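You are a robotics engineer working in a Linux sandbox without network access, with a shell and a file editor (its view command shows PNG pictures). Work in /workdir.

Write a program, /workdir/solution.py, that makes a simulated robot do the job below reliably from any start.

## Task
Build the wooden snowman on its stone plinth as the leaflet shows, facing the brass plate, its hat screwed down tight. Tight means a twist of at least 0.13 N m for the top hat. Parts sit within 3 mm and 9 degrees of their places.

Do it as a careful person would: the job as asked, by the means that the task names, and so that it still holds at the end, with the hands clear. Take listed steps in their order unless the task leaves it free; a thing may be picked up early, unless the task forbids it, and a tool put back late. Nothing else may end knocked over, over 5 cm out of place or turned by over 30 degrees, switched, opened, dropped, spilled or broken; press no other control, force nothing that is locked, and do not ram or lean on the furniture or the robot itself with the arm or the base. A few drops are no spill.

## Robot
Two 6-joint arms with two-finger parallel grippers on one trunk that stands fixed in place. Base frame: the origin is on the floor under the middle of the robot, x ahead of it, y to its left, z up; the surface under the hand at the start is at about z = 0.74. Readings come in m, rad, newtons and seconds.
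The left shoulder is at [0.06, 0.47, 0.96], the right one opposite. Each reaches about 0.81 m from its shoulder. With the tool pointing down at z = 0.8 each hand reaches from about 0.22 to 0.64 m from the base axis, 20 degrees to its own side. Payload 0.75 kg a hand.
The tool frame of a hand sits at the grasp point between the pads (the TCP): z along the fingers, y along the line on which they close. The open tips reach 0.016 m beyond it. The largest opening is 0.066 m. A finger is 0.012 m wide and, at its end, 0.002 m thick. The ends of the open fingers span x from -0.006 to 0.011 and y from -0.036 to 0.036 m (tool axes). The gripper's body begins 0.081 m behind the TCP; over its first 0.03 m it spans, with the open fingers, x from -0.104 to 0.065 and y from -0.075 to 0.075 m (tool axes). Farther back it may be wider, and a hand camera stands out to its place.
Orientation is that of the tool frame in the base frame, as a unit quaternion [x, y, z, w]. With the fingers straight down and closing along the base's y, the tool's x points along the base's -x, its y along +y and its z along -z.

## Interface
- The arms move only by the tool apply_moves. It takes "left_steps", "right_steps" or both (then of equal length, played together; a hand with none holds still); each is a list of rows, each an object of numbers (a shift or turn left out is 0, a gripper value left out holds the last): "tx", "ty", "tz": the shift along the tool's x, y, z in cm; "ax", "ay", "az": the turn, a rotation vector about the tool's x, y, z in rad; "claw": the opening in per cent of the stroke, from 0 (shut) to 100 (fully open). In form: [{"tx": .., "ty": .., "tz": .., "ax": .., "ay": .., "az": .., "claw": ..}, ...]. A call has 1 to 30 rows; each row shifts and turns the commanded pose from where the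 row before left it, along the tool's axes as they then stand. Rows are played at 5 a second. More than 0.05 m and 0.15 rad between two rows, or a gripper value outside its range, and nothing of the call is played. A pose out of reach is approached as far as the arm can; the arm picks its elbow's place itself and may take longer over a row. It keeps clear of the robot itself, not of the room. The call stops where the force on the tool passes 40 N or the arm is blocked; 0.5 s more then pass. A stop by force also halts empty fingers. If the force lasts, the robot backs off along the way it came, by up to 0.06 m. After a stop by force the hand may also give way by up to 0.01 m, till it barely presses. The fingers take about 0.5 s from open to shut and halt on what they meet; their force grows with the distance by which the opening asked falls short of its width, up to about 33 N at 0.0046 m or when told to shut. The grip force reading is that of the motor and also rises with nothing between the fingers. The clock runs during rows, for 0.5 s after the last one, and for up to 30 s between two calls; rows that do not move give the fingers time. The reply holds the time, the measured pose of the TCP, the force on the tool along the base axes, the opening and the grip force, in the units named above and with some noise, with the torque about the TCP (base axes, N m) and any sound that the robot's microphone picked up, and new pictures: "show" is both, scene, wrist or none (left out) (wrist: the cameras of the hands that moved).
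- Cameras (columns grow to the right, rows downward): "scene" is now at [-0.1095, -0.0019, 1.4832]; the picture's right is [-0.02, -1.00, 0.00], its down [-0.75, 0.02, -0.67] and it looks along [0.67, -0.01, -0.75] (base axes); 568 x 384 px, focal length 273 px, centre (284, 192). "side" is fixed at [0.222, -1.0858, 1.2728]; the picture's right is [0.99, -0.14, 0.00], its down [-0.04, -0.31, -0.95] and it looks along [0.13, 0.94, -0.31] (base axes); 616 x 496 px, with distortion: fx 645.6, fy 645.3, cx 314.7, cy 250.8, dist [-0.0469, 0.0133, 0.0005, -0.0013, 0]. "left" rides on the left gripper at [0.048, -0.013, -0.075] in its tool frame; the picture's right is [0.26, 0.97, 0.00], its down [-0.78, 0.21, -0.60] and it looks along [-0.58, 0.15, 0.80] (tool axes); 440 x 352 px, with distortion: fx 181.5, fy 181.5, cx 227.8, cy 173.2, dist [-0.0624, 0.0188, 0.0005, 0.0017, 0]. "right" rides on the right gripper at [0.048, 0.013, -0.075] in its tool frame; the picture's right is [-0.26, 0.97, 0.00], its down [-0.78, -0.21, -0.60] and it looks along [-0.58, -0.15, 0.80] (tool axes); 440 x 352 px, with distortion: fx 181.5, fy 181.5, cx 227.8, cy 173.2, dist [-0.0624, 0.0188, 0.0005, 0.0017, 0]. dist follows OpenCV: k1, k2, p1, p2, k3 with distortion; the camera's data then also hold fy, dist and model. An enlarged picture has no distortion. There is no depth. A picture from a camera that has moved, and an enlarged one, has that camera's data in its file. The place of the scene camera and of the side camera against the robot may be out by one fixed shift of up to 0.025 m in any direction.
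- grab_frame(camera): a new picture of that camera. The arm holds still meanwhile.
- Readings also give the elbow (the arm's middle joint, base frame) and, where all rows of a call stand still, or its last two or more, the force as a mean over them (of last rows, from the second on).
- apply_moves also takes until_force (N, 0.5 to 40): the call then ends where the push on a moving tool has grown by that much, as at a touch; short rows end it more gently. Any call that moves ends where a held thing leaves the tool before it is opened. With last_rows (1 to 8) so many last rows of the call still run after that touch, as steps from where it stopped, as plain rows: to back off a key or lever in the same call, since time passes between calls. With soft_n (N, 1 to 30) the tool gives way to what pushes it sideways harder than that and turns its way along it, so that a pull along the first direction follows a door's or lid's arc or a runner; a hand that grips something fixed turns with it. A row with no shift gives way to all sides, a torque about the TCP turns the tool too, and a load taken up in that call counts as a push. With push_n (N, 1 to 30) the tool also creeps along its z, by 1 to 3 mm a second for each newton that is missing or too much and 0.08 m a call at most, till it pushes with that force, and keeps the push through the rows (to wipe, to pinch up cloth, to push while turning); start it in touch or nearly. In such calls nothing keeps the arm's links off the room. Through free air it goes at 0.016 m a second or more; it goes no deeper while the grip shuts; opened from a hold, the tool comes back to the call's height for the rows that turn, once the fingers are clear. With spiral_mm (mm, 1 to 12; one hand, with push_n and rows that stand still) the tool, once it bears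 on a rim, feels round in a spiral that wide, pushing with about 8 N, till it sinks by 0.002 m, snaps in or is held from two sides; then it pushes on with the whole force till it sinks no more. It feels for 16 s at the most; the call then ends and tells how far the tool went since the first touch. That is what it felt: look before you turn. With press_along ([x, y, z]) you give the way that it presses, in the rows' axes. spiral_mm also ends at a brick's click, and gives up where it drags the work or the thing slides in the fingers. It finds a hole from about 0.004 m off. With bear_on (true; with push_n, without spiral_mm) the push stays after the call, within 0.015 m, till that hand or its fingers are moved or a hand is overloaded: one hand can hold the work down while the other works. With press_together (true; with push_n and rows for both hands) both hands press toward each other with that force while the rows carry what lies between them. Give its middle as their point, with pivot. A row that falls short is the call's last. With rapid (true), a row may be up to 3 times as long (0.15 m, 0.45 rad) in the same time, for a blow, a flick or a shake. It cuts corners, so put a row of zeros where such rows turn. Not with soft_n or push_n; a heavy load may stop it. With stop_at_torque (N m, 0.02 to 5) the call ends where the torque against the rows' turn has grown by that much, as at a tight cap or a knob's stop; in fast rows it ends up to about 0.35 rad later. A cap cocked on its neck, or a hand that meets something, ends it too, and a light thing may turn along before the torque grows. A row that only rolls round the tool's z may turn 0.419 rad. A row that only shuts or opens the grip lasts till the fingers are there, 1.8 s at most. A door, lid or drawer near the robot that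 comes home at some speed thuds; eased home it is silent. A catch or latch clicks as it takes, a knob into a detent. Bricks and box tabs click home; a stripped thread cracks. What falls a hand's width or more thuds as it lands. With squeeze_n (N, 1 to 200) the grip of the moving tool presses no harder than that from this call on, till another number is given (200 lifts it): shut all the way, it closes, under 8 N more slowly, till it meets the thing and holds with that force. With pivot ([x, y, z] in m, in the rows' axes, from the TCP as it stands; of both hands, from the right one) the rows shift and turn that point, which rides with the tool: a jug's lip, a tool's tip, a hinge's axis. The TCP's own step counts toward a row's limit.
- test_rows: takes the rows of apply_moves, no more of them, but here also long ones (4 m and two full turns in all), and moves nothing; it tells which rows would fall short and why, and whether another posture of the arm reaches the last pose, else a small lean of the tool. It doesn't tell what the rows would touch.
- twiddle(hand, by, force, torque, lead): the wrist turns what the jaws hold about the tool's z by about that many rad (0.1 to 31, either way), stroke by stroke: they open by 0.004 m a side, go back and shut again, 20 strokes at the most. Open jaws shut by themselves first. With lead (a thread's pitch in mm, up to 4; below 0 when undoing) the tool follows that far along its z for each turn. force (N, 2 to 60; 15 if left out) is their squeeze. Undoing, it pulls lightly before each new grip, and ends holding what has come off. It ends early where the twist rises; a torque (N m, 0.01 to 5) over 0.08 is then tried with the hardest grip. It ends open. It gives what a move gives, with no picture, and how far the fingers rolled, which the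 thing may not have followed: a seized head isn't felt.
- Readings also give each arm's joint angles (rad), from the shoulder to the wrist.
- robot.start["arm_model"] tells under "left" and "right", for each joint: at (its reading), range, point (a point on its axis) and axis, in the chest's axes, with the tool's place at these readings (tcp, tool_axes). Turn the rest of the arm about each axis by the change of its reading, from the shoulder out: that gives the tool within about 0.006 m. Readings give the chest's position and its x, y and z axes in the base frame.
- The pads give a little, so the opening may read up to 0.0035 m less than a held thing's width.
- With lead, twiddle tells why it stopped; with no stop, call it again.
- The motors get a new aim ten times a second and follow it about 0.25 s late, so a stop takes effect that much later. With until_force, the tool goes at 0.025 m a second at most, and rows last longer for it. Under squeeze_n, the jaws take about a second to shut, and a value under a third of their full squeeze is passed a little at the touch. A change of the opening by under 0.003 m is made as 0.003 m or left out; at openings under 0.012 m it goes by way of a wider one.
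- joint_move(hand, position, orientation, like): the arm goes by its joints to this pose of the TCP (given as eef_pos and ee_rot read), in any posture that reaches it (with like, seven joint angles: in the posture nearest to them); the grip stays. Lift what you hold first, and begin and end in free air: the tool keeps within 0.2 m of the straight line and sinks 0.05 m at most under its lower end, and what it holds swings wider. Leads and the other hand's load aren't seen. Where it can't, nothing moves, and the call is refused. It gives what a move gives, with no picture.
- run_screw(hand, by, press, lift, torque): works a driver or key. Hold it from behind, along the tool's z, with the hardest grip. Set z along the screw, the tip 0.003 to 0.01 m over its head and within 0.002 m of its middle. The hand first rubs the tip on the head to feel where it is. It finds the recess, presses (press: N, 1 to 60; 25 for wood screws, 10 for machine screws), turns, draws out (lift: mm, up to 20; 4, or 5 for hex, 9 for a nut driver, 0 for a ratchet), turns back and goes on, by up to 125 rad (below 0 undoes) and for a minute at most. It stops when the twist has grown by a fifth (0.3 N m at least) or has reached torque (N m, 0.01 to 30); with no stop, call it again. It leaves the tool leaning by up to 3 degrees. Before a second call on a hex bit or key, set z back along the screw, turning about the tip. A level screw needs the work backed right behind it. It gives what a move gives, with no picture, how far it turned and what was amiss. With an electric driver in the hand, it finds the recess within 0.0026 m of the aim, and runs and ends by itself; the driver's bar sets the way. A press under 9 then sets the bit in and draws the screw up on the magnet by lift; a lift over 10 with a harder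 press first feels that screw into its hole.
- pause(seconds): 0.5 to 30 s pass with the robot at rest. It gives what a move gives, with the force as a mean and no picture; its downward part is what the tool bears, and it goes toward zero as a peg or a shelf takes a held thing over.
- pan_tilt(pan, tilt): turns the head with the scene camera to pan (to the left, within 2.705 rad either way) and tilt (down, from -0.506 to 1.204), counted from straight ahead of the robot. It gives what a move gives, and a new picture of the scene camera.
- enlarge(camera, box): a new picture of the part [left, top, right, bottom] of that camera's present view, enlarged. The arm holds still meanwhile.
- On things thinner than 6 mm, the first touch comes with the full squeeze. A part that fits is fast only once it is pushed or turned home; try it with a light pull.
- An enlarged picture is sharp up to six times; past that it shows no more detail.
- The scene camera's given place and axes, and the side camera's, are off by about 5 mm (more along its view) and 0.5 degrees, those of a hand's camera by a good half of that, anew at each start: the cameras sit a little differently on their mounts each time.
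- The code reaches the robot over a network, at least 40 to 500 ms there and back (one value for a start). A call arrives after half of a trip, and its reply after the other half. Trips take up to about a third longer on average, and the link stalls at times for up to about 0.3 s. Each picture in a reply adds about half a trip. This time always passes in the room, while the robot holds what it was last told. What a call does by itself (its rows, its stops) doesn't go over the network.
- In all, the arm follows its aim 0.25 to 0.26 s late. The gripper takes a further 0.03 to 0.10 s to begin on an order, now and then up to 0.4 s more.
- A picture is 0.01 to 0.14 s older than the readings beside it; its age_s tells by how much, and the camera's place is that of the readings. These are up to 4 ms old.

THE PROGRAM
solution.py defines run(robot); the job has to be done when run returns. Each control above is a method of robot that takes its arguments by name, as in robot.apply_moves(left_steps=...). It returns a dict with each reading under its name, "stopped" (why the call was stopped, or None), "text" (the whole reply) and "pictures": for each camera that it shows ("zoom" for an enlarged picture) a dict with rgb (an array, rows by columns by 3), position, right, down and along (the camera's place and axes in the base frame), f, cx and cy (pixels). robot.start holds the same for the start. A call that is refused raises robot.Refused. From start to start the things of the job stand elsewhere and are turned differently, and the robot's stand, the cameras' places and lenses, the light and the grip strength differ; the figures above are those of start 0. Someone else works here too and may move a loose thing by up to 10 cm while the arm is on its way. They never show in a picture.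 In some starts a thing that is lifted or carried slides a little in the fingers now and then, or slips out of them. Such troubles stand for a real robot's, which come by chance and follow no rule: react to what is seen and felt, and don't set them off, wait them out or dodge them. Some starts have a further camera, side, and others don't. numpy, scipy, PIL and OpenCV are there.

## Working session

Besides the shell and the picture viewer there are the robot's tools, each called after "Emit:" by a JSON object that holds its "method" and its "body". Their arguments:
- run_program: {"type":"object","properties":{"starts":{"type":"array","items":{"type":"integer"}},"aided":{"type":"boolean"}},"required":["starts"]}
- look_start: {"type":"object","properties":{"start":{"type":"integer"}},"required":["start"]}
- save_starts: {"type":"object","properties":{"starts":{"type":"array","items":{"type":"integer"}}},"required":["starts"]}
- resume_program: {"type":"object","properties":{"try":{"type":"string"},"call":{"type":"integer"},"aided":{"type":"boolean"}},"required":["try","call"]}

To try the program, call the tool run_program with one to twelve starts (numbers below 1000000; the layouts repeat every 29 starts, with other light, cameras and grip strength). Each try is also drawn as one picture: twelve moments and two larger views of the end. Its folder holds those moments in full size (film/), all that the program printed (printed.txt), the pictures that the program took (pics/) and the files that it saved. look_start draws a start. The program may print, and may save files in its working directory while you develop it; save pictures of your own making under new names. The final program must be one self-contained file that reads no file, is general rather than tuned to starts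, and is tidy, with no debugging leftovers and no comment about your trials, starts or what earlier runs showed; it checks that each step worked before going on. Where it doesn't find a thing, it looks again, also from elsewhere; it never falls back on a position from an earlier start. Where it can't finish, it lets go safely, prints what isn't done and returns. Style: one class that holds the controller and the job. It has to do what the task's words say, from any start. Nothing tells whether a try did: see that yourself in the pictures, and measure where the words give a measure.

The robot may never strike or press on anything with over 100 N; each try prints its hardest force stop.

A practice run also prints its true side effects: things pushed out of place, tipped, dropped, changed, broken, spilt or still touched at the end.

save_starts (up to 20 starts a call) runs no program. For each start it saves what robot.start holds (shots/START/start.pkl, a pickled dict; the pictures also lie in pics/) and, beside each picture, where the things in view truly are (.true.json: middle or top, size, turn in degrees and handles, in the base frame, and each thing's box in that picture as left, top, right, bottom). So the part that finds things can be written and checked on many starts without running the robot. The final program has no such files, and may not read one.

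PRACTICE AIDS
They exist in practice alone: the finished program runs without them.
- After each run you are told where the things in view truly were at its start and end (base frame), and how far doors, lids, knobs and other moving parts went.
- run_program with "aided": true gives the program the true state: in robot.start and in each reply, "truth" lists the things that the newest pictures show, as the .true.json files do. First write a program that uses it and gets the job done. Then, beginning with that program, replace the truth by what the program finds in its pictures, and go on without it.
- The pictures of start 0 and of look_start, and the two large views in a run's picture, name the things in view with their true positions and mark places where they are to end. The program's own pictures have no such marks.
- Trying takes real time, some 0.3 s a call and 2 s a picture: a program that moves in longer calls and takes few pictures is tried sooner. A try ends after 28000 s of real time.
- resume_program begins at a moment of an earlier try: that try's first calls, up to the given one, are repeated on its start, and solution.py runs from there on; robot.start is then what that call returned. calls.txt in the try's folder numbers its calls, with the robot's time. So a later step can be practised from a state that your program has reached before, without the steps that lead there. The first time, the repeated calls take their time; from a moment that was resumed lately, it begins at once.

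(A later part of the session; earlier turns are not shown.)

```bash
cd /workdir; cat src/j_hands.py src/k_job.py
```

```text
    # ------------------------------------------------------------ taking and fitting parts

    def approach(self, arm, thing, grip):
        """Brings the open fingers before a part, and then nearly around it."""
        self.use(arm)
        self.claw(arm, opening(grip.width))
        self.travel(arm, self.solve(arm, world(thing) @ grip.tool @ shift(-Z * STANDOFF)))
        self.look(arm, thing)
        off = twist(arm.hand.frame, world(thing) @ grip.tool @ shift(-Z * STANDOFF))
        print('approach', off / np.repeat([DEG, MM], 3))
        if np.linalg.norm(off[:3]) > 20 * DEG or np.linalg.norm(off[3:]) > 20 * MM:
            raise Trouble(f'the {thing.name} lies otherwise than it did')
        self.glide(arm, world(thing) @ grip.tool @ shift(-Z * 18 * MM))
        self.look(arm, thing)

    def shut_on(self, arm, thing, grip, squeeze):
        """Steers the open fingers to their place on a part and shuts them."""
        for _ in range(4):
            off = twist(arm.hand.frame, world(thing) @ grip.tool)
            if np.abs(off[3:]).max() < 1 * MM and np.abs(off[:3]).max() < 1.5 * DEG:
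                break
            self.glide(arm, world(thing) @ grip.tool)
            self.look(arm, thing)
        off = twist(arm.hand.frame, world(thing) @ grip.tool)
        print('take off', _, off[:3] / DEG, off[3:] / MM)
        if np.abs(off[3:]).max() > 4 * MM:
            raise Trouble(f'the fingers do not get around the {thing.name}')
        self.claw(arm, 0, squeeze)
        print('width', arm.width, grip.width)
        if abs(arm.width - grip.width + 1 * MM) > 4 * MM:
            raise Trouble(f'the {thing.name} is not in the fingers')

    def grasp(self, arm, thing, grip):
        """Takes hold of a part where it is. One that sits in another is held lightly."""
        self.approach(arm, thing, grip)
        self.shut_on(arm, thing, grip, LIGHT if thing.bed else FIRM)
        arm.place = Record(base=thing.parent, seat=thing.frame, entry=thing.bed)
        thing.girth = arm.width
        self.hold(arm, thing)
        if not arm.place.entry:
            thing.anchor = shift(-Y * carry(thing.frame, grip.tool[:3, 3])[1]) @ thing.frame

    def lift(self, arm):
        """Lifts the held part, or draws it out of its hole in short steps and sees that the holder stays behind."""
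        thing, source = arm.held, arm.place
        first, before = self.seat(source), thing.frame
        if source.entry:
            height, stride = twist(first, world(thing))[5], (4 if source.entry < .04 else 30) * MM
            for _ in range(12):
                if height > source.entry - 5 * MM:
                    break
                aim = min(height + stride, source.entry - 3 * MM)
                self.play(arm, self.line(arm, first @ shift(Z * aim) @ inverse(thing.frame), 4 * MM))
                source.base.spread = source.base.spread + source.base.sway / 16
                off = self.watch(arm, source, twist(first, world(thing))[5] < source.entry - 1.5 * MM)
                height = off[5]
                print('draw', aim, off / np.repeat([DEG, MM], 3), twist(first, self.seat(source)) / np.repeat([DEG, MM], 3))
            else:
                raise Trouble(f'the {thing.name} sticks in the {source.base.name}')
            self.claw(arm, 0)
            self.glide(arm, first @ shift(Z * (source.entry + 2 * HOVER)) @ inverse(thing.frame), 6 * MM)
        else:
            self.glide(arm, shift(Z * 2 * HOVER) @ arm.hand.frame, 6 * MM)
        arm.place = None
        self.look(arm, thing, focus=carry(world(thing), thing.skin))
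        print('in hand', twist(before, thing.frame) / np.repeat([DEG, MM], 3), arm.width)

    def steer(self, arm, place, height, aside=np.zeros(3), guided=False):
        """Moves the held part to a height over its seat, and gives how far from there it is then seen."""
        base, free = place.base, height > place.entry
        tool = self.seat(place, height) @ shift(aside) @ inverse(arm.held.frame)
        (self.follow if free else self.play)(arm, self.line(arm, tool, (12 if free else 5) * MM))
        if not free and base and base.name in PARTS:
            base.spread = base.spread + doubt(1.5 * Z, .1)
        off = self.watch(arm, place, guided) - np.r_[0, 0, 0, aside]
        print('steer', round(height / MM, 1), off / np.repeat([DEG, MM], 3), aside[:2] / MM, round(heading(base.frame) / DEG, 1) if base else '')
        return off

    def line_up(self, arm, place, height, aside, tolerance, tries):
        """Brings the held part nearer and nearer to a point just over a height, till it is within the tolerance."""
        for count, hover in enumerate((4, 3, 2.5, 2, 2, 2)):
            off = self.steer(arm, place, height + hover * MM, aside)
            if count + 1 >= tries and np.hypot(*off[3:5]) < tolerance and np.abs(off[:3]).max() < 2 * DEG:
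                break
        return off

    def poke(self, arm, place, aside):
        """Lines the held part up just over its hole or post and pushes gently. Tells whether it went in."""
        snug = PARTS[arm.held.name].snug
        mouth = place.entry if snug else place.entry - STUD
        if not snug:
            self.line_up(arm, place, place.entry, aside, 1.3 * MM, 1)
        off = self.line_up(arm, place, mouth, aside, (.6 if snug else 1) * MM, 1 + snug)
        for push in (3, 6, 9):
            before, off = off, self.steer(arm, place, mouth - push * MM, aside)
            if off[5] < max(mouth - 4.3 * MM, 2 * MM):
                return True
            if off[5] > before[5] - 1 * MM:
                break
        return False

    def enter(self, arm, place):
        """Brings the held part to its hole or post and pokes, a little elsewhere each time, till it goes in.
        A peg that is stopped stands on the rim, which tells its tip's distance from the camera."""
        thing, pokes = arm.held, list(POKES)
        for height in (place.entry + STANDOFF, place.entry + 12 * MM):
            tool = self.seat(place, height) @ inverse(thing.frame)
            if height < place.entry + STANDOFF or self.roomy(arm, tool, 15 * MM):
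                self.travel(arm, self.solve(arm, tool))
                self.look(arm, thing)
        arm.place = place
        if not place.entry:
            return
        for _ in range(12):
            ray = unit(carry(inverse(self.seat(place, place.entry)), world(arm.camera)[:3, 3]))
            if self.poke(arm, place, np.dot(pokes[0], [unit(ray * (1, 1, 0)), unit(np.cross(Z, ray))])):
                return
            depth = place.entry - .4 * MM - twist(self.seat(place), world(thing))[5]
            mend = ray * depth / ray[2] if PARTS[thing.name].peg and ray[2] > .4 else 0 * ray
            print('MEND', mend / MM)
            thing.anchor = thing.frame = thing.frame @ shift(mend)
            pokes = pokes if np.hypot(*mend[:2]) > .7 * MM else pokes[1:]
            self.play(arm, self.line(arm, shift(self.seat(place)[:3, 2] * (place.entry + 7 * MM - twist(self.seat(place), world(thing))[5])) @ arm.hand.frame))
            self.watch(arm, place, False)
        raise Trouble(f'the {thing.name} does not go in')

    def push_home(self, arm, place):
        """Pushes the held part down to its seat, harder while it doesn't move."""
        thing, snug = arm.held, PARTS[arm.held.name].snug
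        if snug and place.entry:
            self.claw(arm, 0, LIGHT)
        height, push = twist(self.seat(place), world(thing))[5], 1 * MM
        for _ in range(12):
            aim = max(height - (6 if snug else 40) * MM, place.drop)
            before, height = height, self.steer(arm, place, aim - push, guided=place.entry > 0)[5]
            if height < place.drop + .5 * MM + push / 2 or push > 6 * MM:
                break
            push += 2 * MM * (height > (before + aim) / 2 or aim == place.drop)
        if place.base and place.base.name in PARTS:
            self.centre(arm, place)

    def centre(self, arm, place):
        """Turns a ball to the middle of its play on the post, by the held peg that sits in it."""
        ball = place.base
        for _ in range(3):
            off = twist(PARTS[ball.name].seat, ball.frame)[2]
            if abs(off) < 1.5 * DEG:
                break
            self.steer(arm, Record(base=ball, seat=pose(-Z * off) @ place.seat, entry=place.entry), -1 * MM, guided=True)

    def release(self, arm, place):
        """Lets the held part go at a place, backs off and looks how it sits there."""
        thing = arm.held
        self.claw(arm, opening(arm.width))
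        arm.held = arm.place = None
        self.lodge(thing, place, (0, 0, 1, 0, 0, PARTS[thing.name].snug))
        if PARTS[thing.name].peg:
            self.settle(thing, place)
        self.glide(arm, arm.hand.frame @ shift(-Z * STANDOFF))
        self.look(arm, thing, focus=np.vstack([carry(world(thing), thing.skin), self.seat(place)[:3, 3] + .03 * spokes(4)]))
        thing.sway = SEATED if place.entry else ON_TABLE
        print('left', twist(place.seat, thing.frame) / np.repeat([DEG, MM], 3))

    def adjust(self, thing):
        """Grips a part that has entered its place, and turns and pushes it home."""
        holds, solids, goal = PARTS[thing.name].grips, self.solids(but=thing), self.goal(thing)
        place = Record(base=goal.base, seat=goal.seat @ SPINS[self.misfit(thing)[1]], entry=goal.entry, drop=0.0)
        costs = [grip_costs(arm.side, holds, world(thing), Z * 0, solids)[0] + [hold.costs for hold in holds]
                 + grip_costs(arm.side, holds, self.seat(place), Z * 0, solids)[0] for arm in self.arms]
        if np.min(costs) == np.inf:
            raise Trouble(f'no grip to set the {thing.name} right')
        which, row, spin = cheapest(costs)
        arm = self.arms[which]
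        self.grasp(arm, thing, Record(tool=holds[row].tools[spin], width=holds[row].width))
        self.push_home(arm, place)
        self.release(arm, place)

    # ------------------------------------------------------------ screwing the hat down

    def turn_hat(self, arm, grip, angle):
        """Turns the hand clockwise about the hat's axis, and gives the twist that it then feels."""
        axis = arm.hand.frame @ inverse(grip.tool)
        angles = np.linspace(0, angle, 2 + int(abs(angle) / .125))[1:]
        self.play(arm, self.solve(arm, np.array([axis @ pose(-Z * part) @ grip.tool for part in angles])))
        return -arm.torque

    def felt_twist(self, arm):
        return -np.mean([self.note(self.robot.pause(seconds=.5)) and arm.torque for _ in range(3)])

    def tighten(self, arm, grip, idle):
        """Turns the hat on by small steps with the hardest grip. Tells whether the twist has risen to tight."""
        self.claw(arm, 0)
        for step in range(10):
            self.turn_hat(arm, grip, .035)
            rise = self.felt_twist(arm) - idle
            print('   rise', rise)
            if rise > TIGHT or (step > 0 and rise < .06):
                break
        return rise > TIGHT

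    def screw(self, hat):
        """Turns the hat down stroke by stroke, with a grip that slips before the thread could strip."""
        arm, grip, sweep = self.choose_stroke(hat)
        count = int(np.ceil((sweep - .3) / 1.5))
        hat.sway, twists = ON_THREAD, []
        self.approach(arm, hat, grip)
        for _ in range(int(9 * 2 * np.pi / (sweep - .3))):
            self.shut_on(arm, hat, grip, CLUTCH)
            for _ in range(count):
                twists.append(self.turn_hat(arm, grip, (sweep - .3) / count))
                idle = np.clip(np.median(twists), .03, .1)
                print('   twist', twists[-1], idle)
                if twists[-1] > idle + .1:
                    break
            down = twists[-1] > idle + .1 or self.misfit(hat)[0][5] < .8 * MM
            tight = down and self.tighten(arm, grip, idle)
            self.claw(arm, opening(grip.width))
            hat.spread = hat.spread + ON_THREAD / 4
            if tight:
                self.glide(arm, arm.hand.frame @ shift(-Z * STANDOFF))
                self.look(arm, hat)
                return
            gone = -heading(inverse(world(hat)) @ arm.hand.frame @ inverse(grip.tool))
            self.turn_hat(arm, grip, -(gone % (2 * np.pi)))
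            self.look(arm, hat)
            print('hat', self.misfit(hat)[0] / np.repeat([DEG, MM], 3))
        raise Trouble('the hat does not come tight')

    # ------------------------------------------------------------ the job

    def use(self, arm):
        for other in self.arms:
            if other is not arm:
                self.park(other)

    def prepare(self):
        """Finds the things, and how far each arm's readings are off."""
        if self.head is None:
            self.survey()
            for arm in self.arms:
                print('camera', self.calibrate_camera(arm))
        for name in ('plinth', 'block'):
            if self.things[name].lost:
                self.seek_by_hand(self.things[name])
        middle = (world(self.things['plinth'])[:3, 3] + world(self.things['block'])[:3, 3]) / 2
        for arm in self.arms:
            toward = unit((shoulder(arm.side) - middle) * (1, 1, 0))
            for aside, turn in ((.05, 0), (.1, -50)):
                self.vantage(middle + Y * arm.side * aside, unit(Z + .45 * rot(Z * turn * arm.side * DEG) @ toward), .36, [arm])
                self.look(arm)
        offset = np.mean([arm.error[6:] for arm in self.arms], axis=0) * (1, 1, 0)
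        print('offset', offset, [arm.error for arm in self.arms])
        for item in [self.head] + [thing for thing in self.known() if thing.parent is None]:
            item.frame = shift(-offset) @ item.frame
        self.bare -= offset
        for arm in self.arms:
            arm.error[6:] -= offset
            arm.hand.frame = self.true_tool(arm, arm.joints)
        return True

    def seated(self, thing):
        """Whether a part is at its place; the hat may still be up on its thread."""
        off = self.misfit(thing)[0]
        if thing.kind == 'hat' and not self.tight:
            off[5] = max(off[5] - PARTS['hat'].drops[0], 0)
        print('MISFIT', thing.name, off / np.repeat([DEG, MM], 3))
        turn = (4 if thing.kind == 'arm' else 7) * DEG
        return np.linalg.norm(off[:2]) < 7 * DEG and abs(off[2]) < turn and np.linalg.norm(off[3:]) < 2.2 * MM

    def recover(self):
        """Backs the hands off after a step has failed, and sees anew where everything is."""
        for arm in self.arms:
            thing, place = arm.held, arm.place
            if thing and place and twist(self.seat(place), world(thing))[5] < place.entry - 6 * MM and self.slipped(arm):
                self.release(arm, place)
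            elif thing and arm.width < 3 * MM:
                print('DROPPED', arm.held.name)
                self.attach(thing, None, ON_TABLE)
                thing.lost, arm.held, arm.place = True, None, None
            elif thing and place:
                arm.place = None
                self.play(arm, self.line(arm, self.seat(place, place.entry + 2 * HOVER) @ inverse(thing.frame), 4 * MM))
            if not arm.held and self.room(arm, arm.joints, self.solids()) < 15 * MM:
                self.claw(arm, opening(arm.width))
                self.glide(arm, arm.hand.frame @ shift(-Z * STANDOFF))
        self.survey()

    def slipped(self, arm):
        return arm.width < arm.held.girth - 4 * MM

    def advance(self, thing):
        """Takes the next step toward having a part at its place. Tells whether it is there."""
        holder = next((arm for arm in self.arms if arm.held is thing), None)
        lost = [other for other in self.things.values() if other.lost and other.kind != 'leaflet']
        if any(other.amiss for other in self.known() if other.parent is None):
            self.survey()
        elif thing.amiss and not holder:
            self.inspect(thing)
        elif lost:
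            self.seek_by_hand(lost[0])
        elif holder:
            place = self.choose_place(holder)
            self.enter(holder, place)
            self.push_home(holder, place)
            thing.sake = None
            self.release(holder, place)
        elif not self.entered(thing):
            self.inspect(thing)
            arm, grip = self.choose_grip(thing)
            self.grasp(arm, thing, grip)
            self.lift(arm)
        elif not self.seated(thing):
            self.adjust(thing)
        elif thing.kind == 'hat' and not self.tight:
            self.screw(thing)
            self.tight = True
        else:
            return True
        return False

    def persist(self, step, *arguments):
        """Repeats a step till it tells that its work is done, and starts afresh when it fails."""
        failures = []
        for _ in range(30):
            try:
                if self.shaken:
                    self.recover()
                self.shaken = False
                if step(*arguments):
                    return
            except Trouble as trouble:
                print(f'Starting afresh: {trouble}.')
                self.shaken, failures = True, failures + [trouble]
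                if len(failures) > 7:
                    break
        raise Trouble(failures[-1] if failures else 'the work does not get on')

    def shunt(self, thing):
        """Takes the next step toward moving a part out of the way. Tells whether that is done."""
        return not thing.sake or self.advance(thing)

    def mount(self, name):
        self.persist(self.advance, self.things[name])

    def confirm(self, thing):
        """Looks at a mitten again, which other work may have jostled, and sets it right. Tells whether it was."""
        thing.spread = thing.spread + doubt(8 * Z)
        self.inspect(thing)
        if self.seated(thing):
            return True
        self.mount(thing.name)
        return False

    def build(self):
        self.persist(self.prepare)
        *snowman, tree, broom = PARTS
        for name in snowman:
            for thing in self.known():
                mover = thing.name in PARTS and thing.parent is None and self.choose_mover(thing)
                if mover:
                    self.persist(self.shunt, mover)
            self.mount(name)
            self.dump(name)
        for name in sorted((tree, broom), key=lambda name: -self.direct_cost(self.things[name])):
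            self.mount(name)
            self.dump(name)
        for name in ('left arm', 'right arm'):
            self.persist(self.confirm, self.things[name])
        for arm in self.arms:
            self.park(arm)
```

```bash
cd /workdir; cat src/h_see.py src/h_tsurvey.py src/e_arm.py dev/hooks.py dev/full.py
```

```text
    # ------------------------------------------------------------ seeing with a hand's camera

    def snap(self, arm, focus=None):
        """An undistorted picture of all that a hand's camera sees, or an enlarged one of some points."""
        size = arm.lens.size
        middle = half = size / 2
        if focus is not None:
            places = pixels(arm.lens, carry(inverse(world(arm.camera)), focus))
            half = half * np.clip(((np.ptp(places, axis=0) + 30) / size).max(), 1 / 3, 1)
            middle = np.clip((places.min(0) + places.max(0)) / 2, half, size - half)
        box = np.rint(np.r_[middle - half, middle + half]).astype(int).tolist()
        return picture(self.robot.enlarge(camera=arm.name, box=box)['pictures']['zoom'])

    def sights(self, pic, camera, things, screens):
        return [Record(pic=pic, camera=camera, body=thing, screens=[other for other in screens if other is not thing])
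                for thing in things]

    def calibrate_camera(self, arm):
        """Finds how the camera truly sits on its hand from the finger tips in its picture."""
        pic = self.snap(arm)
        arm.fingers.shape = both_fingers(FINGER_TIP, arm.width)
        sights = self.sights(pic, loosen(arm.camera, doubt(.3, 3)), [arm.fingers], [])
        search(sights, [arm.camera])
        refine(sights, [arm.camera])
        self.show(sights)
        return sights[0].support > .7

    def match(self, pic, camera, mover, things, fingers=(), subject=None):
        """Fits the body that bears the camera, and the things in view. The subject, and what fits badly, is
        sought farther off; what still doesn't fit is left out. Gives the names of those things."""
        sights = [sight for sight in self.sights(pic, camera, things, [*self.known(), *fingers]) if len(outline(sight).points) > 8]
        before, missed = [(item, item.frame, item.spread) for item in [mover] + things], []
        while True:
            for item, item.frame, spread in before:
                loosen(item, spread if item is mover else spread + item.sway * .002)
            if not sights:
                return missed
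            bodies = [mover] + [sight.body for sight in sights]
            search([sight for sight in sights if sight.body.parent is not mover], [mover])
            for sight in sights:
                if sight.body.parent is None:
                    search([sight], [sight.body], 1500)
            refine(sights, bodies, (6, 3, 2))
            for sight in [sight for sight in sights if sight.support < .45 or sight.body is subject]:
                refind(sight, fingers)
            refine(sights, bodies, (2,))
            self.show(sights)
            poor = [sight.body.name for sight in sights if sight.support < .4 and sight.count > 15]
            for sight in sights:
                if sight.count > 15:
                    sight.body.amiss = sight.support < .33
            if not poor:
                return missed
            sights, missed = [sight for sight in sights if sight.body.name not in poor], missed + poor

    def look(self, arm, *needed, focus=None):
        """Fits the hand's true pose, and the things near it, to a fresh picture of the hand's camera."""
        arm.view, arm.fingers.shape = self.snap(arm, focus), both_fingers(WHOLE_FINGER, arm.width)
        believed = arm.hand.frame
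        rates = np.hstack([joint_rates(arm.side, arm.joints + arm.error[:6], shift(-arm.error[6:]) @ believed),
                           np.vstack([np.zeros((3, 3)), believed[:3, :3].T])])
        expected = rates @ arm.spread @ rates.T + doubt(.03, .15)
        near = [thing for thing in self.known()
                if thing.kind != 'leaflet' and np.linalg.norm(world(thing)[:3, 3] - believed[:3, 3]) < .4]
        if arm.held and arm.held.parent is arm.hand:
            arm.held.frame, arm.held.spread = arm.held.anchor, about(inverse(arm.held.anchor), GRIPPED)
        missed = self.match(arm.view, arm.camera, loosen(arm.hand, expected), near, [arm.fingers], arm.held)
        gain = arm.spread @ rates.T @ np.linalg.inv(expected)
        self.innovation = twist(believed, arm.hand.frame)
        arm.error = arm.error + gain @ twist(believed, arm.hand.frame)
        arm.spread = arm.spread - gain @ (expected - arm.hand.spread) @ gain.T
        tall = [self.things[name] for name in ('plinth', 'block') if self.things[name].amiss]
        for thing in [*needed, *tall]:
            if thing.name in missed:
                raise Trouble(f'the {thing.name} is not where it was')

    def show(self, sights):
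        pass

    def vantage(self, point, direction, distance, arms=None):
        """Brings an empty hand's camera to look at a point from about a direction, and gives its arm."""
        rays = [(0, direction)] + [(tilt, rot(swing(Z, direction) + 1e-9) @ rot(spoke * tilt * DEG) @ Z)
                                   for tilt in (15, 30, 45) for spoke in spokes(8)]
        options = []
        for arm, (tilt, ray) in itertools.product([arm for arm in arms or self.arms if not arm.held], rays):
            gaze = pose(swing(Z, unit((-.3, 0, .95))), arm.camera.frame[:3, 3])
            tools = pose(swing(Z, -ray + 1e-9), point + ray * distance) @ SPINS @ inverse(gaze)
            ways = np.abs(joints_for(arm.side, tools) - arm.joints).max(1)
            options += [(cost, arm, tool) for cost, tool in zip(strain(arm.side, tools) + tilt / 15 + ways / 4, tools) if cost < np.inf]
        for _, arm, tool in sorted(options, key=lambda option: option[0]):
            if self.roomy(arm, tool, min(.035, distance / 9)):
                self.use(arm)
                self.claw(arm, WIDEST)
                self.travel(arm, self.solve(arm, tool))
                return arm
        raise Trouble('no hand can look there')

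    def inspect(self, thing):
        """Looks at a part from a safe distance along its axis, and finds anew how it is turned about that axis."""
        frame, turns, seated = world(thing), PARTS[thing.name].turns, self.entered(thing)
        direction = frame[:3, 2] if seated else unit(Z - .5 * frame[:3, 1] * (thing.kind in ('buttoned', 'head')))
        arm = self.vantage(carry(frame, PARTS[thing.name].grips[0].point), direction, .15 if seated else .2)
        self.look(arm, thing)
        if turns < ROUND and thing.parent is not self.things['block']:
            self.look(arm, thing, focus=carry(world(thing), thing.skin))
            turn_to_fit(self.sights(arm.view, arm.camera, [thing], self.known() + [arm.fingers])[0], 2 * np.pi / turns, 4)
        print('inspect', thing.name, twist(frame, world(thing)) / np.repeat([DEG, MM], 3), np.sqrt(thing.spread[2, 2]) / DEG)

    def watch(self, arm, place, guided):
        """Looks closely at the held part by a place, and gives its twist from the seat. Where a hole or a
        post guides the part, that tells how it lies in the fingers."""
        thing = arm.held
        mouth = carry(self.seat(place, place.entry), np.multiply(cuboid((-20, 20), (-20, 20), (-30, 0)), MM))
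        if guided:
            self.lodge(thing, place, (1, 1, 1, 0, 0, 1))
        try:
            self.look(arm, thing, *filter(None, [place.base]), focus=np.vstack([mouth, carry(world(thing), thing.skin)]))
        finally:
            if guided:
                self.hold(arm, thing)
        return twist(self.seat(place), world(thing))
    # ------------------------------------------------------------ finding things

    def panorama(self):
        """A sharp picture of the table from the head, pieced together from enlarged ones at one brightness."""
        raw = self.note(self.robot.pan_tilt(pan=0, tilt=.95))['pictures']['scene']
        whole, zoom = picture(raw), 4
        corners = pixels(whole, carry(inverse(whole.told), cuboid((.15, .8), (-.56, .56), (TABLE, TABLE + .19))))
        low, high = np.maximum(corners.min(0), 0).astype(int), np.minimum(corners.max(0), whole.size).astype(int)
        step = whole.size // zoom
        canvas = np.zeros((*(zoom * (high - low))[::-1], 3), np.float32)
        starts = [np.linspace(first, last - size, int(np.ceil((last - first) / size))).astype(int).tolist()
                  for first, last, size in zip(low, high, step)]
        for left, top in itertools.product(*starts):
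            box = [left, top, left + int(step[0]), top + int(step[1])]
            tile = np.float32(self.robot.enlarge(camera='scene', box=box)['pictures']['zoom']['rgb'])
            small = cv2.resize(tile, tuple(step.tolist()), interpolation=cv2.INTER_AREA)
            gain = np.median((raw['rgb'][top:box[3], left:box[2]] + 1.0) / (small + 1), axis=(0, 1))
            (x, y), (width, height) = zoom * ((left, top) - low), zoom * step
            canvas[y:y + height, x:x + width] = cv2.resize(tile, (width, height)) * gain
        return lens_picture(canvas, whole.focal * zoom, (whole.centre + .5 - low) * zoom - .5, whole.told)

    def seek(self, pic, camera, thing, middle, reach):
        """Searches a picture for a lost thing, with all that rides on it, on the table around a point."""
        riders = [other for other in self.things.values() if any(item is thing for item in lineage(other))]
        probe = body(np.eye(4), shape=shape(*[placed(other.shape, inverse(world(thing)) @ world(other)) for other in riders]))
        big = thing.name not in PARTS
        pitch = (6 if big else 3) * MM
        spots = np.stack(np.meshgrid(*[np.arange(at_ - size, at_ + size, pitch) for at_, size in zip(middle, reach)], 0), -1).reshape(-1, 3)
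        spots = spots[gaps(spots + Z * (TABLE + 10 * MM), self.solids()[len(TRUNK):]) > 10 * MM]
        turns = np.linspace(-np.pi, np.pi, 60, endpoint=False) if big else (0, .5, 1)
        rests = np.array([standing(thing.kind, 0, 0, turn) for turn in turns])
        scale = pic.focal / np.linalg.norm(world(camera)[:3, 3] - (*middle, TABLE))
        sight = Record(pic=pic, camera=camera, body=probe, screens=self.known())
        before, results = (camera.frame, camera.spread * (camera is self.head)), []
        for probe.frame in scan(shrunk(pic, max(1, .8 * pitch * scale)), camera, probe, rests, spots, 12):
            camera.frame = before[0]
            bodies = [loosen(probe, doubt(2 * Z * big, (4, 4, 0))), loosen(camera, before[1])]
            search([sight], [probe])
            refine([sight], bodies)
            if not big:
                turn_to_fit(sight, 2 * np.pi / PARTS[thing.name].turns)
            results.append((sight.support * (sight.count > 15), probe.frame, camera.frame, camera.spread))
            if results[-1][0] > .9:
                break
        print('seek', thing.name, [round(float(r[0]), 2) for r in results])
        support, frame, *fitted = max(results, key=lambda result: result[0], default=(0, None))
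        camera.frame, camera.spread = fitted if support > .65 else before
        if support > .65:
            thing.frame, thing.parent, thing.lost = frame, None, False
            self.attach(thing, None, ON_TABLE)
            thing.spread = doubt((1 if big else 4) * Z, (1.5, 1.5, 0))

    def bare_table(self, pic):
        """The spots around which the head camera sees nothing but table."""
        spots = np.stack(np.meshgrid(np.arange(.26, .56, .02), np.arange(-.34, .35, .02), TABLE), -1).reshape(-1, 3)
        around = np.vstack([spokes(24) * radius for radius in (.01, .025, .04, .055)])
        places = pixels(pic, carry(inverse(world(self.head)), spots[:, None] + around))
        columns, rows = np.moveaxis(np.clip(np.rint(places), 0, pic.size - 1).astype(int), -1, 0)
        colours = np.log(pic.colours[rows, columns] + 10)
        even = np.ptp(colours, axis=1).max(1) < .25
        plain = np.abs(colours.mean(1) - np.median(colours[even], axis=(0, 1))).max(1) < .2 if even.any() else even
        vacated = [(*thing.frame[:2, 3], TABLE) for thing in self.known() if thing.name in PARTS and thing.parent is None]
        return np.vstack([spots[even & plain], *vacated])

    def survey(self):
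        """Parks the arms, checks in the head camera's view what stands on the table, and seeks what is lost."""
        for arm in self.arms:
            self.park(arm)
        pic = self.panorama()
        if self.head is None:
            self.head = body(pic.told, about(pose(pic.told[:3, :3].T), doubt((.4, .4, 0), (0, 0, 14))))
        else:
            loosen(self.head, doubt(.1, 2))
            standing_things = [thing for thing in self.known() if thing.parent is None]
            for name in self.match(pic, self.head, self.head, standing_things):
                self.things[name].lost = True
        for thing in self.things.values():
            thing.amiss = False
            if thing.lost:
                self.seek(pic, self.head, thing, *((.72, 0), (.16, .35)) if thing.kind == 'leaflet' else ((.45, 0), (.25, .5)))
        self.bare = np.vstack([self.bare, self.bare_table(pic)])

    def seek_by_hand(self, thing):
        """Seeks a lost thing with a hand's camera: around its last place, and then all over the table."""
        for middle in [thing.frame[:2, 3]] * (thing.frame[2, 3] > 0) + [(x, y) for y in (0, .25, -.25) for x in (.52, .33)]:
            try:
                arm = self.vantage(np.r_[middle, TABLE], Z, .34)
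            except Trouble:
                continue
            self.look(arm)
            self.seek(self.snap(arm), arm.camera, thing, middle, (.14, .16))
            if not thing.lost:
                return
        raise Trouble(f'the {thing.name} is nowhere to be seen')



# ---------------------------------------------------------------- the arms

SIDES = {'left': 1, 'right': -1}
LIMITS = np.array([(-3.05, 3.05), (-1.81, 1.22), (.04, 3.1), (-3.05, 3.05), (.1, 2.19), (-3.05, 3.05)])
MARGINS = np.array([.1, .04, .1, .15, .15, .15])
UPPER_ARM, FOREARM, HAND = np.array([.05955, 0, .3]), .3, .19974
TRUNK = [solid(cuboid((-300, 185), (-600, 600), (0, 850))), solid(cuboid((-300, 0), (-300, 300), (0, 1600))),
         solid(cuboid((-40, 150), (380, 560), (0, 1000))), solid(cuboid((-40, 150), (-560, -380), (0, 1000)))]


def shoulder(side):
    return np.array([.06, .47 * side, .96])


def within(joints, margin=0.0):
    return ((joints > LIMITS[:, 0] + margin) & (joints < LIMITS[:, 1] - margin)).all(-1)


def chain(side, joints):
    """The frames after each joint, the last one at the tool, and the joints' axes."""
    axes = np.array([-side * Z, Y, Y, -side * X, Y, -side * X])
    links = [shoulder(side), 0 * X, UPPER_ARM, FOREARM * X, 0 * X, 0 * X]
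    frames = [np.eye(4)]
    for link, axis, angle in zip(links, axes, joints - np.array([0, 0, np.pi / 2, 0, 0, 0])):
        frames.append(frames[-1] @ pose(axis * angle, link))
    frames = np.array(frames[1:] + [frames[-1] @ pose(Y * np.pi / 2, HAND * X)])
    return frames, np.einsum('nij,nj->ni', frames[:6, :3, :3], axes)


def tool_at(side, joints):
    return chain(side, joints)[0][-1]


def joint_rates(side, joints, frame):
    """The twist of a frame that rides on the hand for each joint's turn: 6 x joints."""
    frames, axes = chain(side, joints)
    return np.hstack([axes @ frame[:3, :3], np.cross(axes, frame[:3, 3] - frames[:6, :3, 3]) @ frame[:3, :3]]).T


def joints_for(side, tools):
    """The joints for one or many tool poses, elbow up and wrist bent; nan where out of reach."""
    wrist = tools[..., :3, 3] - HAND * tools[..., :3, 2] - shoulder(side)
    out, up, upper = np.hypot(wrist[..., 0], wrist[..., 1]), wrist[..., 2], np.linalg.norm(UPPER_ARM)
    waist, span = np.arctan2(wrist[..., 1], wrist[..., 0]), np.hypot(out, up)
    with np.errstate(invalid='ignore'):
        rise = np.arctan2(up, out) + np.arccos((upper ** 2 + span ** 2 - FOREARM ** 2) / (2 * upper * span))
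    lean = np.arctan2(UPPER_ARM[2], UPPER_ARM[0]) - rise
    dip = np.arctan2(upper * np.sin(rise) - up, out - upper * np.cos(rise))
    across = np.stack([-np.sin(waist), np.cos(waist), 0 * waist], -1)
    ahead = np.stack([np.cos(waist) * np.cos(dip), np.sin(waist) * np.cos(dip), -np.sin(dip)], -1)
    seen = np.stack([ahead, across, np.cross(ahead, across)], -2) @ tools[..., :3, :3]
    return np.stack([-side * waist, lean, dip + np.pi / 2 - lean,
                     -side * np.arctan2(seen[..., 1, 2], -seen[..., 2, 2]),
                     np.arccos(np.clip(seen[..., 0, 2], -1, 1)),
                     -side * np.arctan2(seen[..., 0, 1], -seen[..., 0, 0])], -1)


def sticking(side, joints):
    """How far each joint's aim must lead it to bear the arm's weight, and by how much more to move it."""
    frames, axes = chain(side, joints)
    places = np.array([frames[2, :3, 3], frames[3, :3, 3], carry(frames[6], -22 * MM * X)])
    moments = np.cross(axes, places[:, None] - frames[:6, :3, 3])[..., 2] * (np.arange(6) <= [[1], [2], [5]])
    sag = (16.2, 31, 13.8) @ moments * (0, 1, .46, 2.5, 2.5, 2.5) * 1e-3
    return sag, np.array([2.8, 7.2, 4.9, 2.3, 4, 2.1]) * 1e-3 + (0, .5, .3, 0, 0, 0) * np.abs(sag)


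def read_joints(reply, name):
    """An arm's joint angles from a reply, made finer by the reading of its tool's pose."""
    side, joints = SIDES[name], np.delete(reply[name + '_joint angles'], 2)
    tool, weights = tool_at(side, joints), np.repeat([.7, 4], 3)
    read = pose(Rotation.from_quat(reply[name + '_ee_rot']).as_matrix(), reply[name + '_eef_pos'])
    rates = joint_rates(side, joints, tool) * weights[:, None]
    return joints + np.linalg.solve(rates.T @ rates + np.eye(6), rates.T @ (twist(tool, read) * weights))
import glob, pickle, time, sys, traceback, os
np.set_printoptions(precision=2, suppress=True, linewidth=200)
exec(open('/workdir/dev/lay.py').read())
def overlay(sights, scale=2):
    pic=sights[0].pic
    im=cv2.resize(np.clip(pic.colours[...,::-1],0,255).astype(np.uint8),None,fx=scale,fy=scale,interpolation=cv2.INTER_CUBIC)
    for s in sights:
        l=outline(s)
        if not len(l.points): continue
        off,w=nearest_edges(s.pic,l,3)
        for p,o,ww in zip(l.places,off,w):
            col=(0,255,0) if (ww>.3 and abs(o)<.6) else (0,255,255) if (ww>.3 and abs(o)<1.2) else (255,0,255)
            cv2.circle(im,tuple(int(x) for x in np.rint(((p+.5)*scale-.5)*16)),14,col,-1,cv2.LINE_AA,4)
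    return im
LOG=open('log.txt','w')
import faulthandler; faulthandler.dump_traceback_later(LIMIT if 'LIMIT' in globals() else 2400,exit=True,file=LOG)
def print(*a,**k):
    if a and a[0]=='      refind' and max([x[0] for x in a[3:]]+[-99])<a[2]: return
    if a and a[0]=='      refind': a=a[:3]+max(a[3:],key=lambda x:x[0])
    import builtins; builtins.print(*a,file=LOG,flush=True)
class Counter:
    def __init__(s,robot): s.r=robot; s.n=0; s.start=robot.start; s.Refused=robot.Refused; s.last=robot.start
    def __getattr__(s,k):
        f=getattr(s.r,k)
        def g(**kw):
            r=f(**kw); s.n+=1; s.last=r
            if r.get('stopped') or 'sound' in r['text']: print('  REPLY',s.n,k,r['text'][:400].replace('\n',' | '))
            return r
        return g
class Dev(Builder):
    shown=0
    def show(s,sights):
        if not sights: return
        if s.keep is not None: s.keep.append(dict(n=s.shown+1,col=sights[0].pic.colours.astype(np.float16),f=sights[0].pic.focal,c=sights[0].pic.centre,cam=world(sights[0].camera),things={getattr(x,'name','fingers'):(world(x),x.shape if not hasattr(x,'name') else x.kind,x.margin) for x in sights[0].screens+[sights[0].body]}))
        s.shown+=1; os.makedirs('ov',exist_ok=True)
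        cv2.imwrite(f'ov/{s.shown:03d}.jpg',overlay(sights),[cv2.IMWRITE_JPEG_QUALITY,85])
        print(f'  [{s.shown} c{s.robot.n}]',' '.join(f"{getattr(x.body,'name','fing').replace(' ','')[:6]}:{x.count}/{x.support:.2f}" for x in sights if getattr(x,'count',0)>8), getattr(s,'innovation',np.zeros(6))/np.repeat([DEG,MM],3))
    def follow(s,arm,path):
        Builder.follow(s,arm,path); print('   joints off',np.rint((arm.joints-path[-1])*1e3).astype(int),'rows',len(path),'lags',np.rint(arm.lags[1:]*1e3).astype(int).tolist())
    keep=None
    def snap(s,arm,focus=None):
        pic=Builder.snap(s,arm,focus); os.makedirs('st',exist_ok=True)
        class P(pickle.Pickler):
            def persistent_id(p,o):
                return 'x' if isinstance(o,Record) and (hasattr(o,'edges') or hasattr(o,'colours')) or isinstance(o,np.ndarray) and o.size>400 else None
        with open(f'st/{s.robot.n}.pkl','wb') as f: P(f).dump(dict(things=s.things,arms=s.arms,arm=arm.name,head=s.head))
        return pic
    def side(s,point,zoom=6):
        if 'side' not in s.robot.start['pictures'] and not os.environ.get('SIDE'): pass
        try: p=s.snap('side')
        except Exception as e: return
        os.makedirs('ov',exist_ok=True); s.shown+=1; q=s.snap('side',pixels(p,carry(inverse(p.told),point)),zoom); cv2.imwrite(f'ov/{s.shown:03d}.jpg',np.uint8(q.colours[...,::-1])); print('side',s.shown)
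    def prepare(s):
        Builder.prepare(s); s.dump('prep'); return True
    def mount(s,name):
        print('=====',name,'c',s.robot.n,'t',round(s.robot.last['time']) if 'time' in s.robot.last else ''); Builder.mount(s,name)
    def recover(s):
        s.dump('trouble'); Builder.recover(s)
    def dump(s,tag):
        for a in s.arms: a.view=None; a.lens=Record(size=a.lens.size,focal=a.lens.focal,centre=a.lens.centre)
        pickle.dump({k:v for k,v in vars(s).items() if k not in('robot','keep')},open(f'state_{tag.replace(" ","_")}_c{s.robot.n}.pkl','wb'))

def revive(robot,path):
    b=Dev.__new__(Dev); b.robot=Counter(robot); vars(b).update(pickle.load(open(path,'rb'))); b.robot.n=int(path.split('_c')[-1][:-4])
    for n,t in b.things.items():
        t.kind=PARTS[n].kind if n in PARTS else n; t.shape=SHAPES[t.kind]
    for a in b.arms:
        a.fingers.margin=1.5*MM
        if not hasattr(a,'lags'): a.lags=np.zeros((3,6))
    b.note(robot.start) if 'left_joint angles' in robot.start else None
    return b
def run(robot):
    b=Dev(Counter(robot)); t0=time.time()
    try: b.build()
    except Exception: print(traceback.format_exc())
    print('END',time.time()-t0,[n for n in PARTS if not b.seated(b.things[n])],b.tight)
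```

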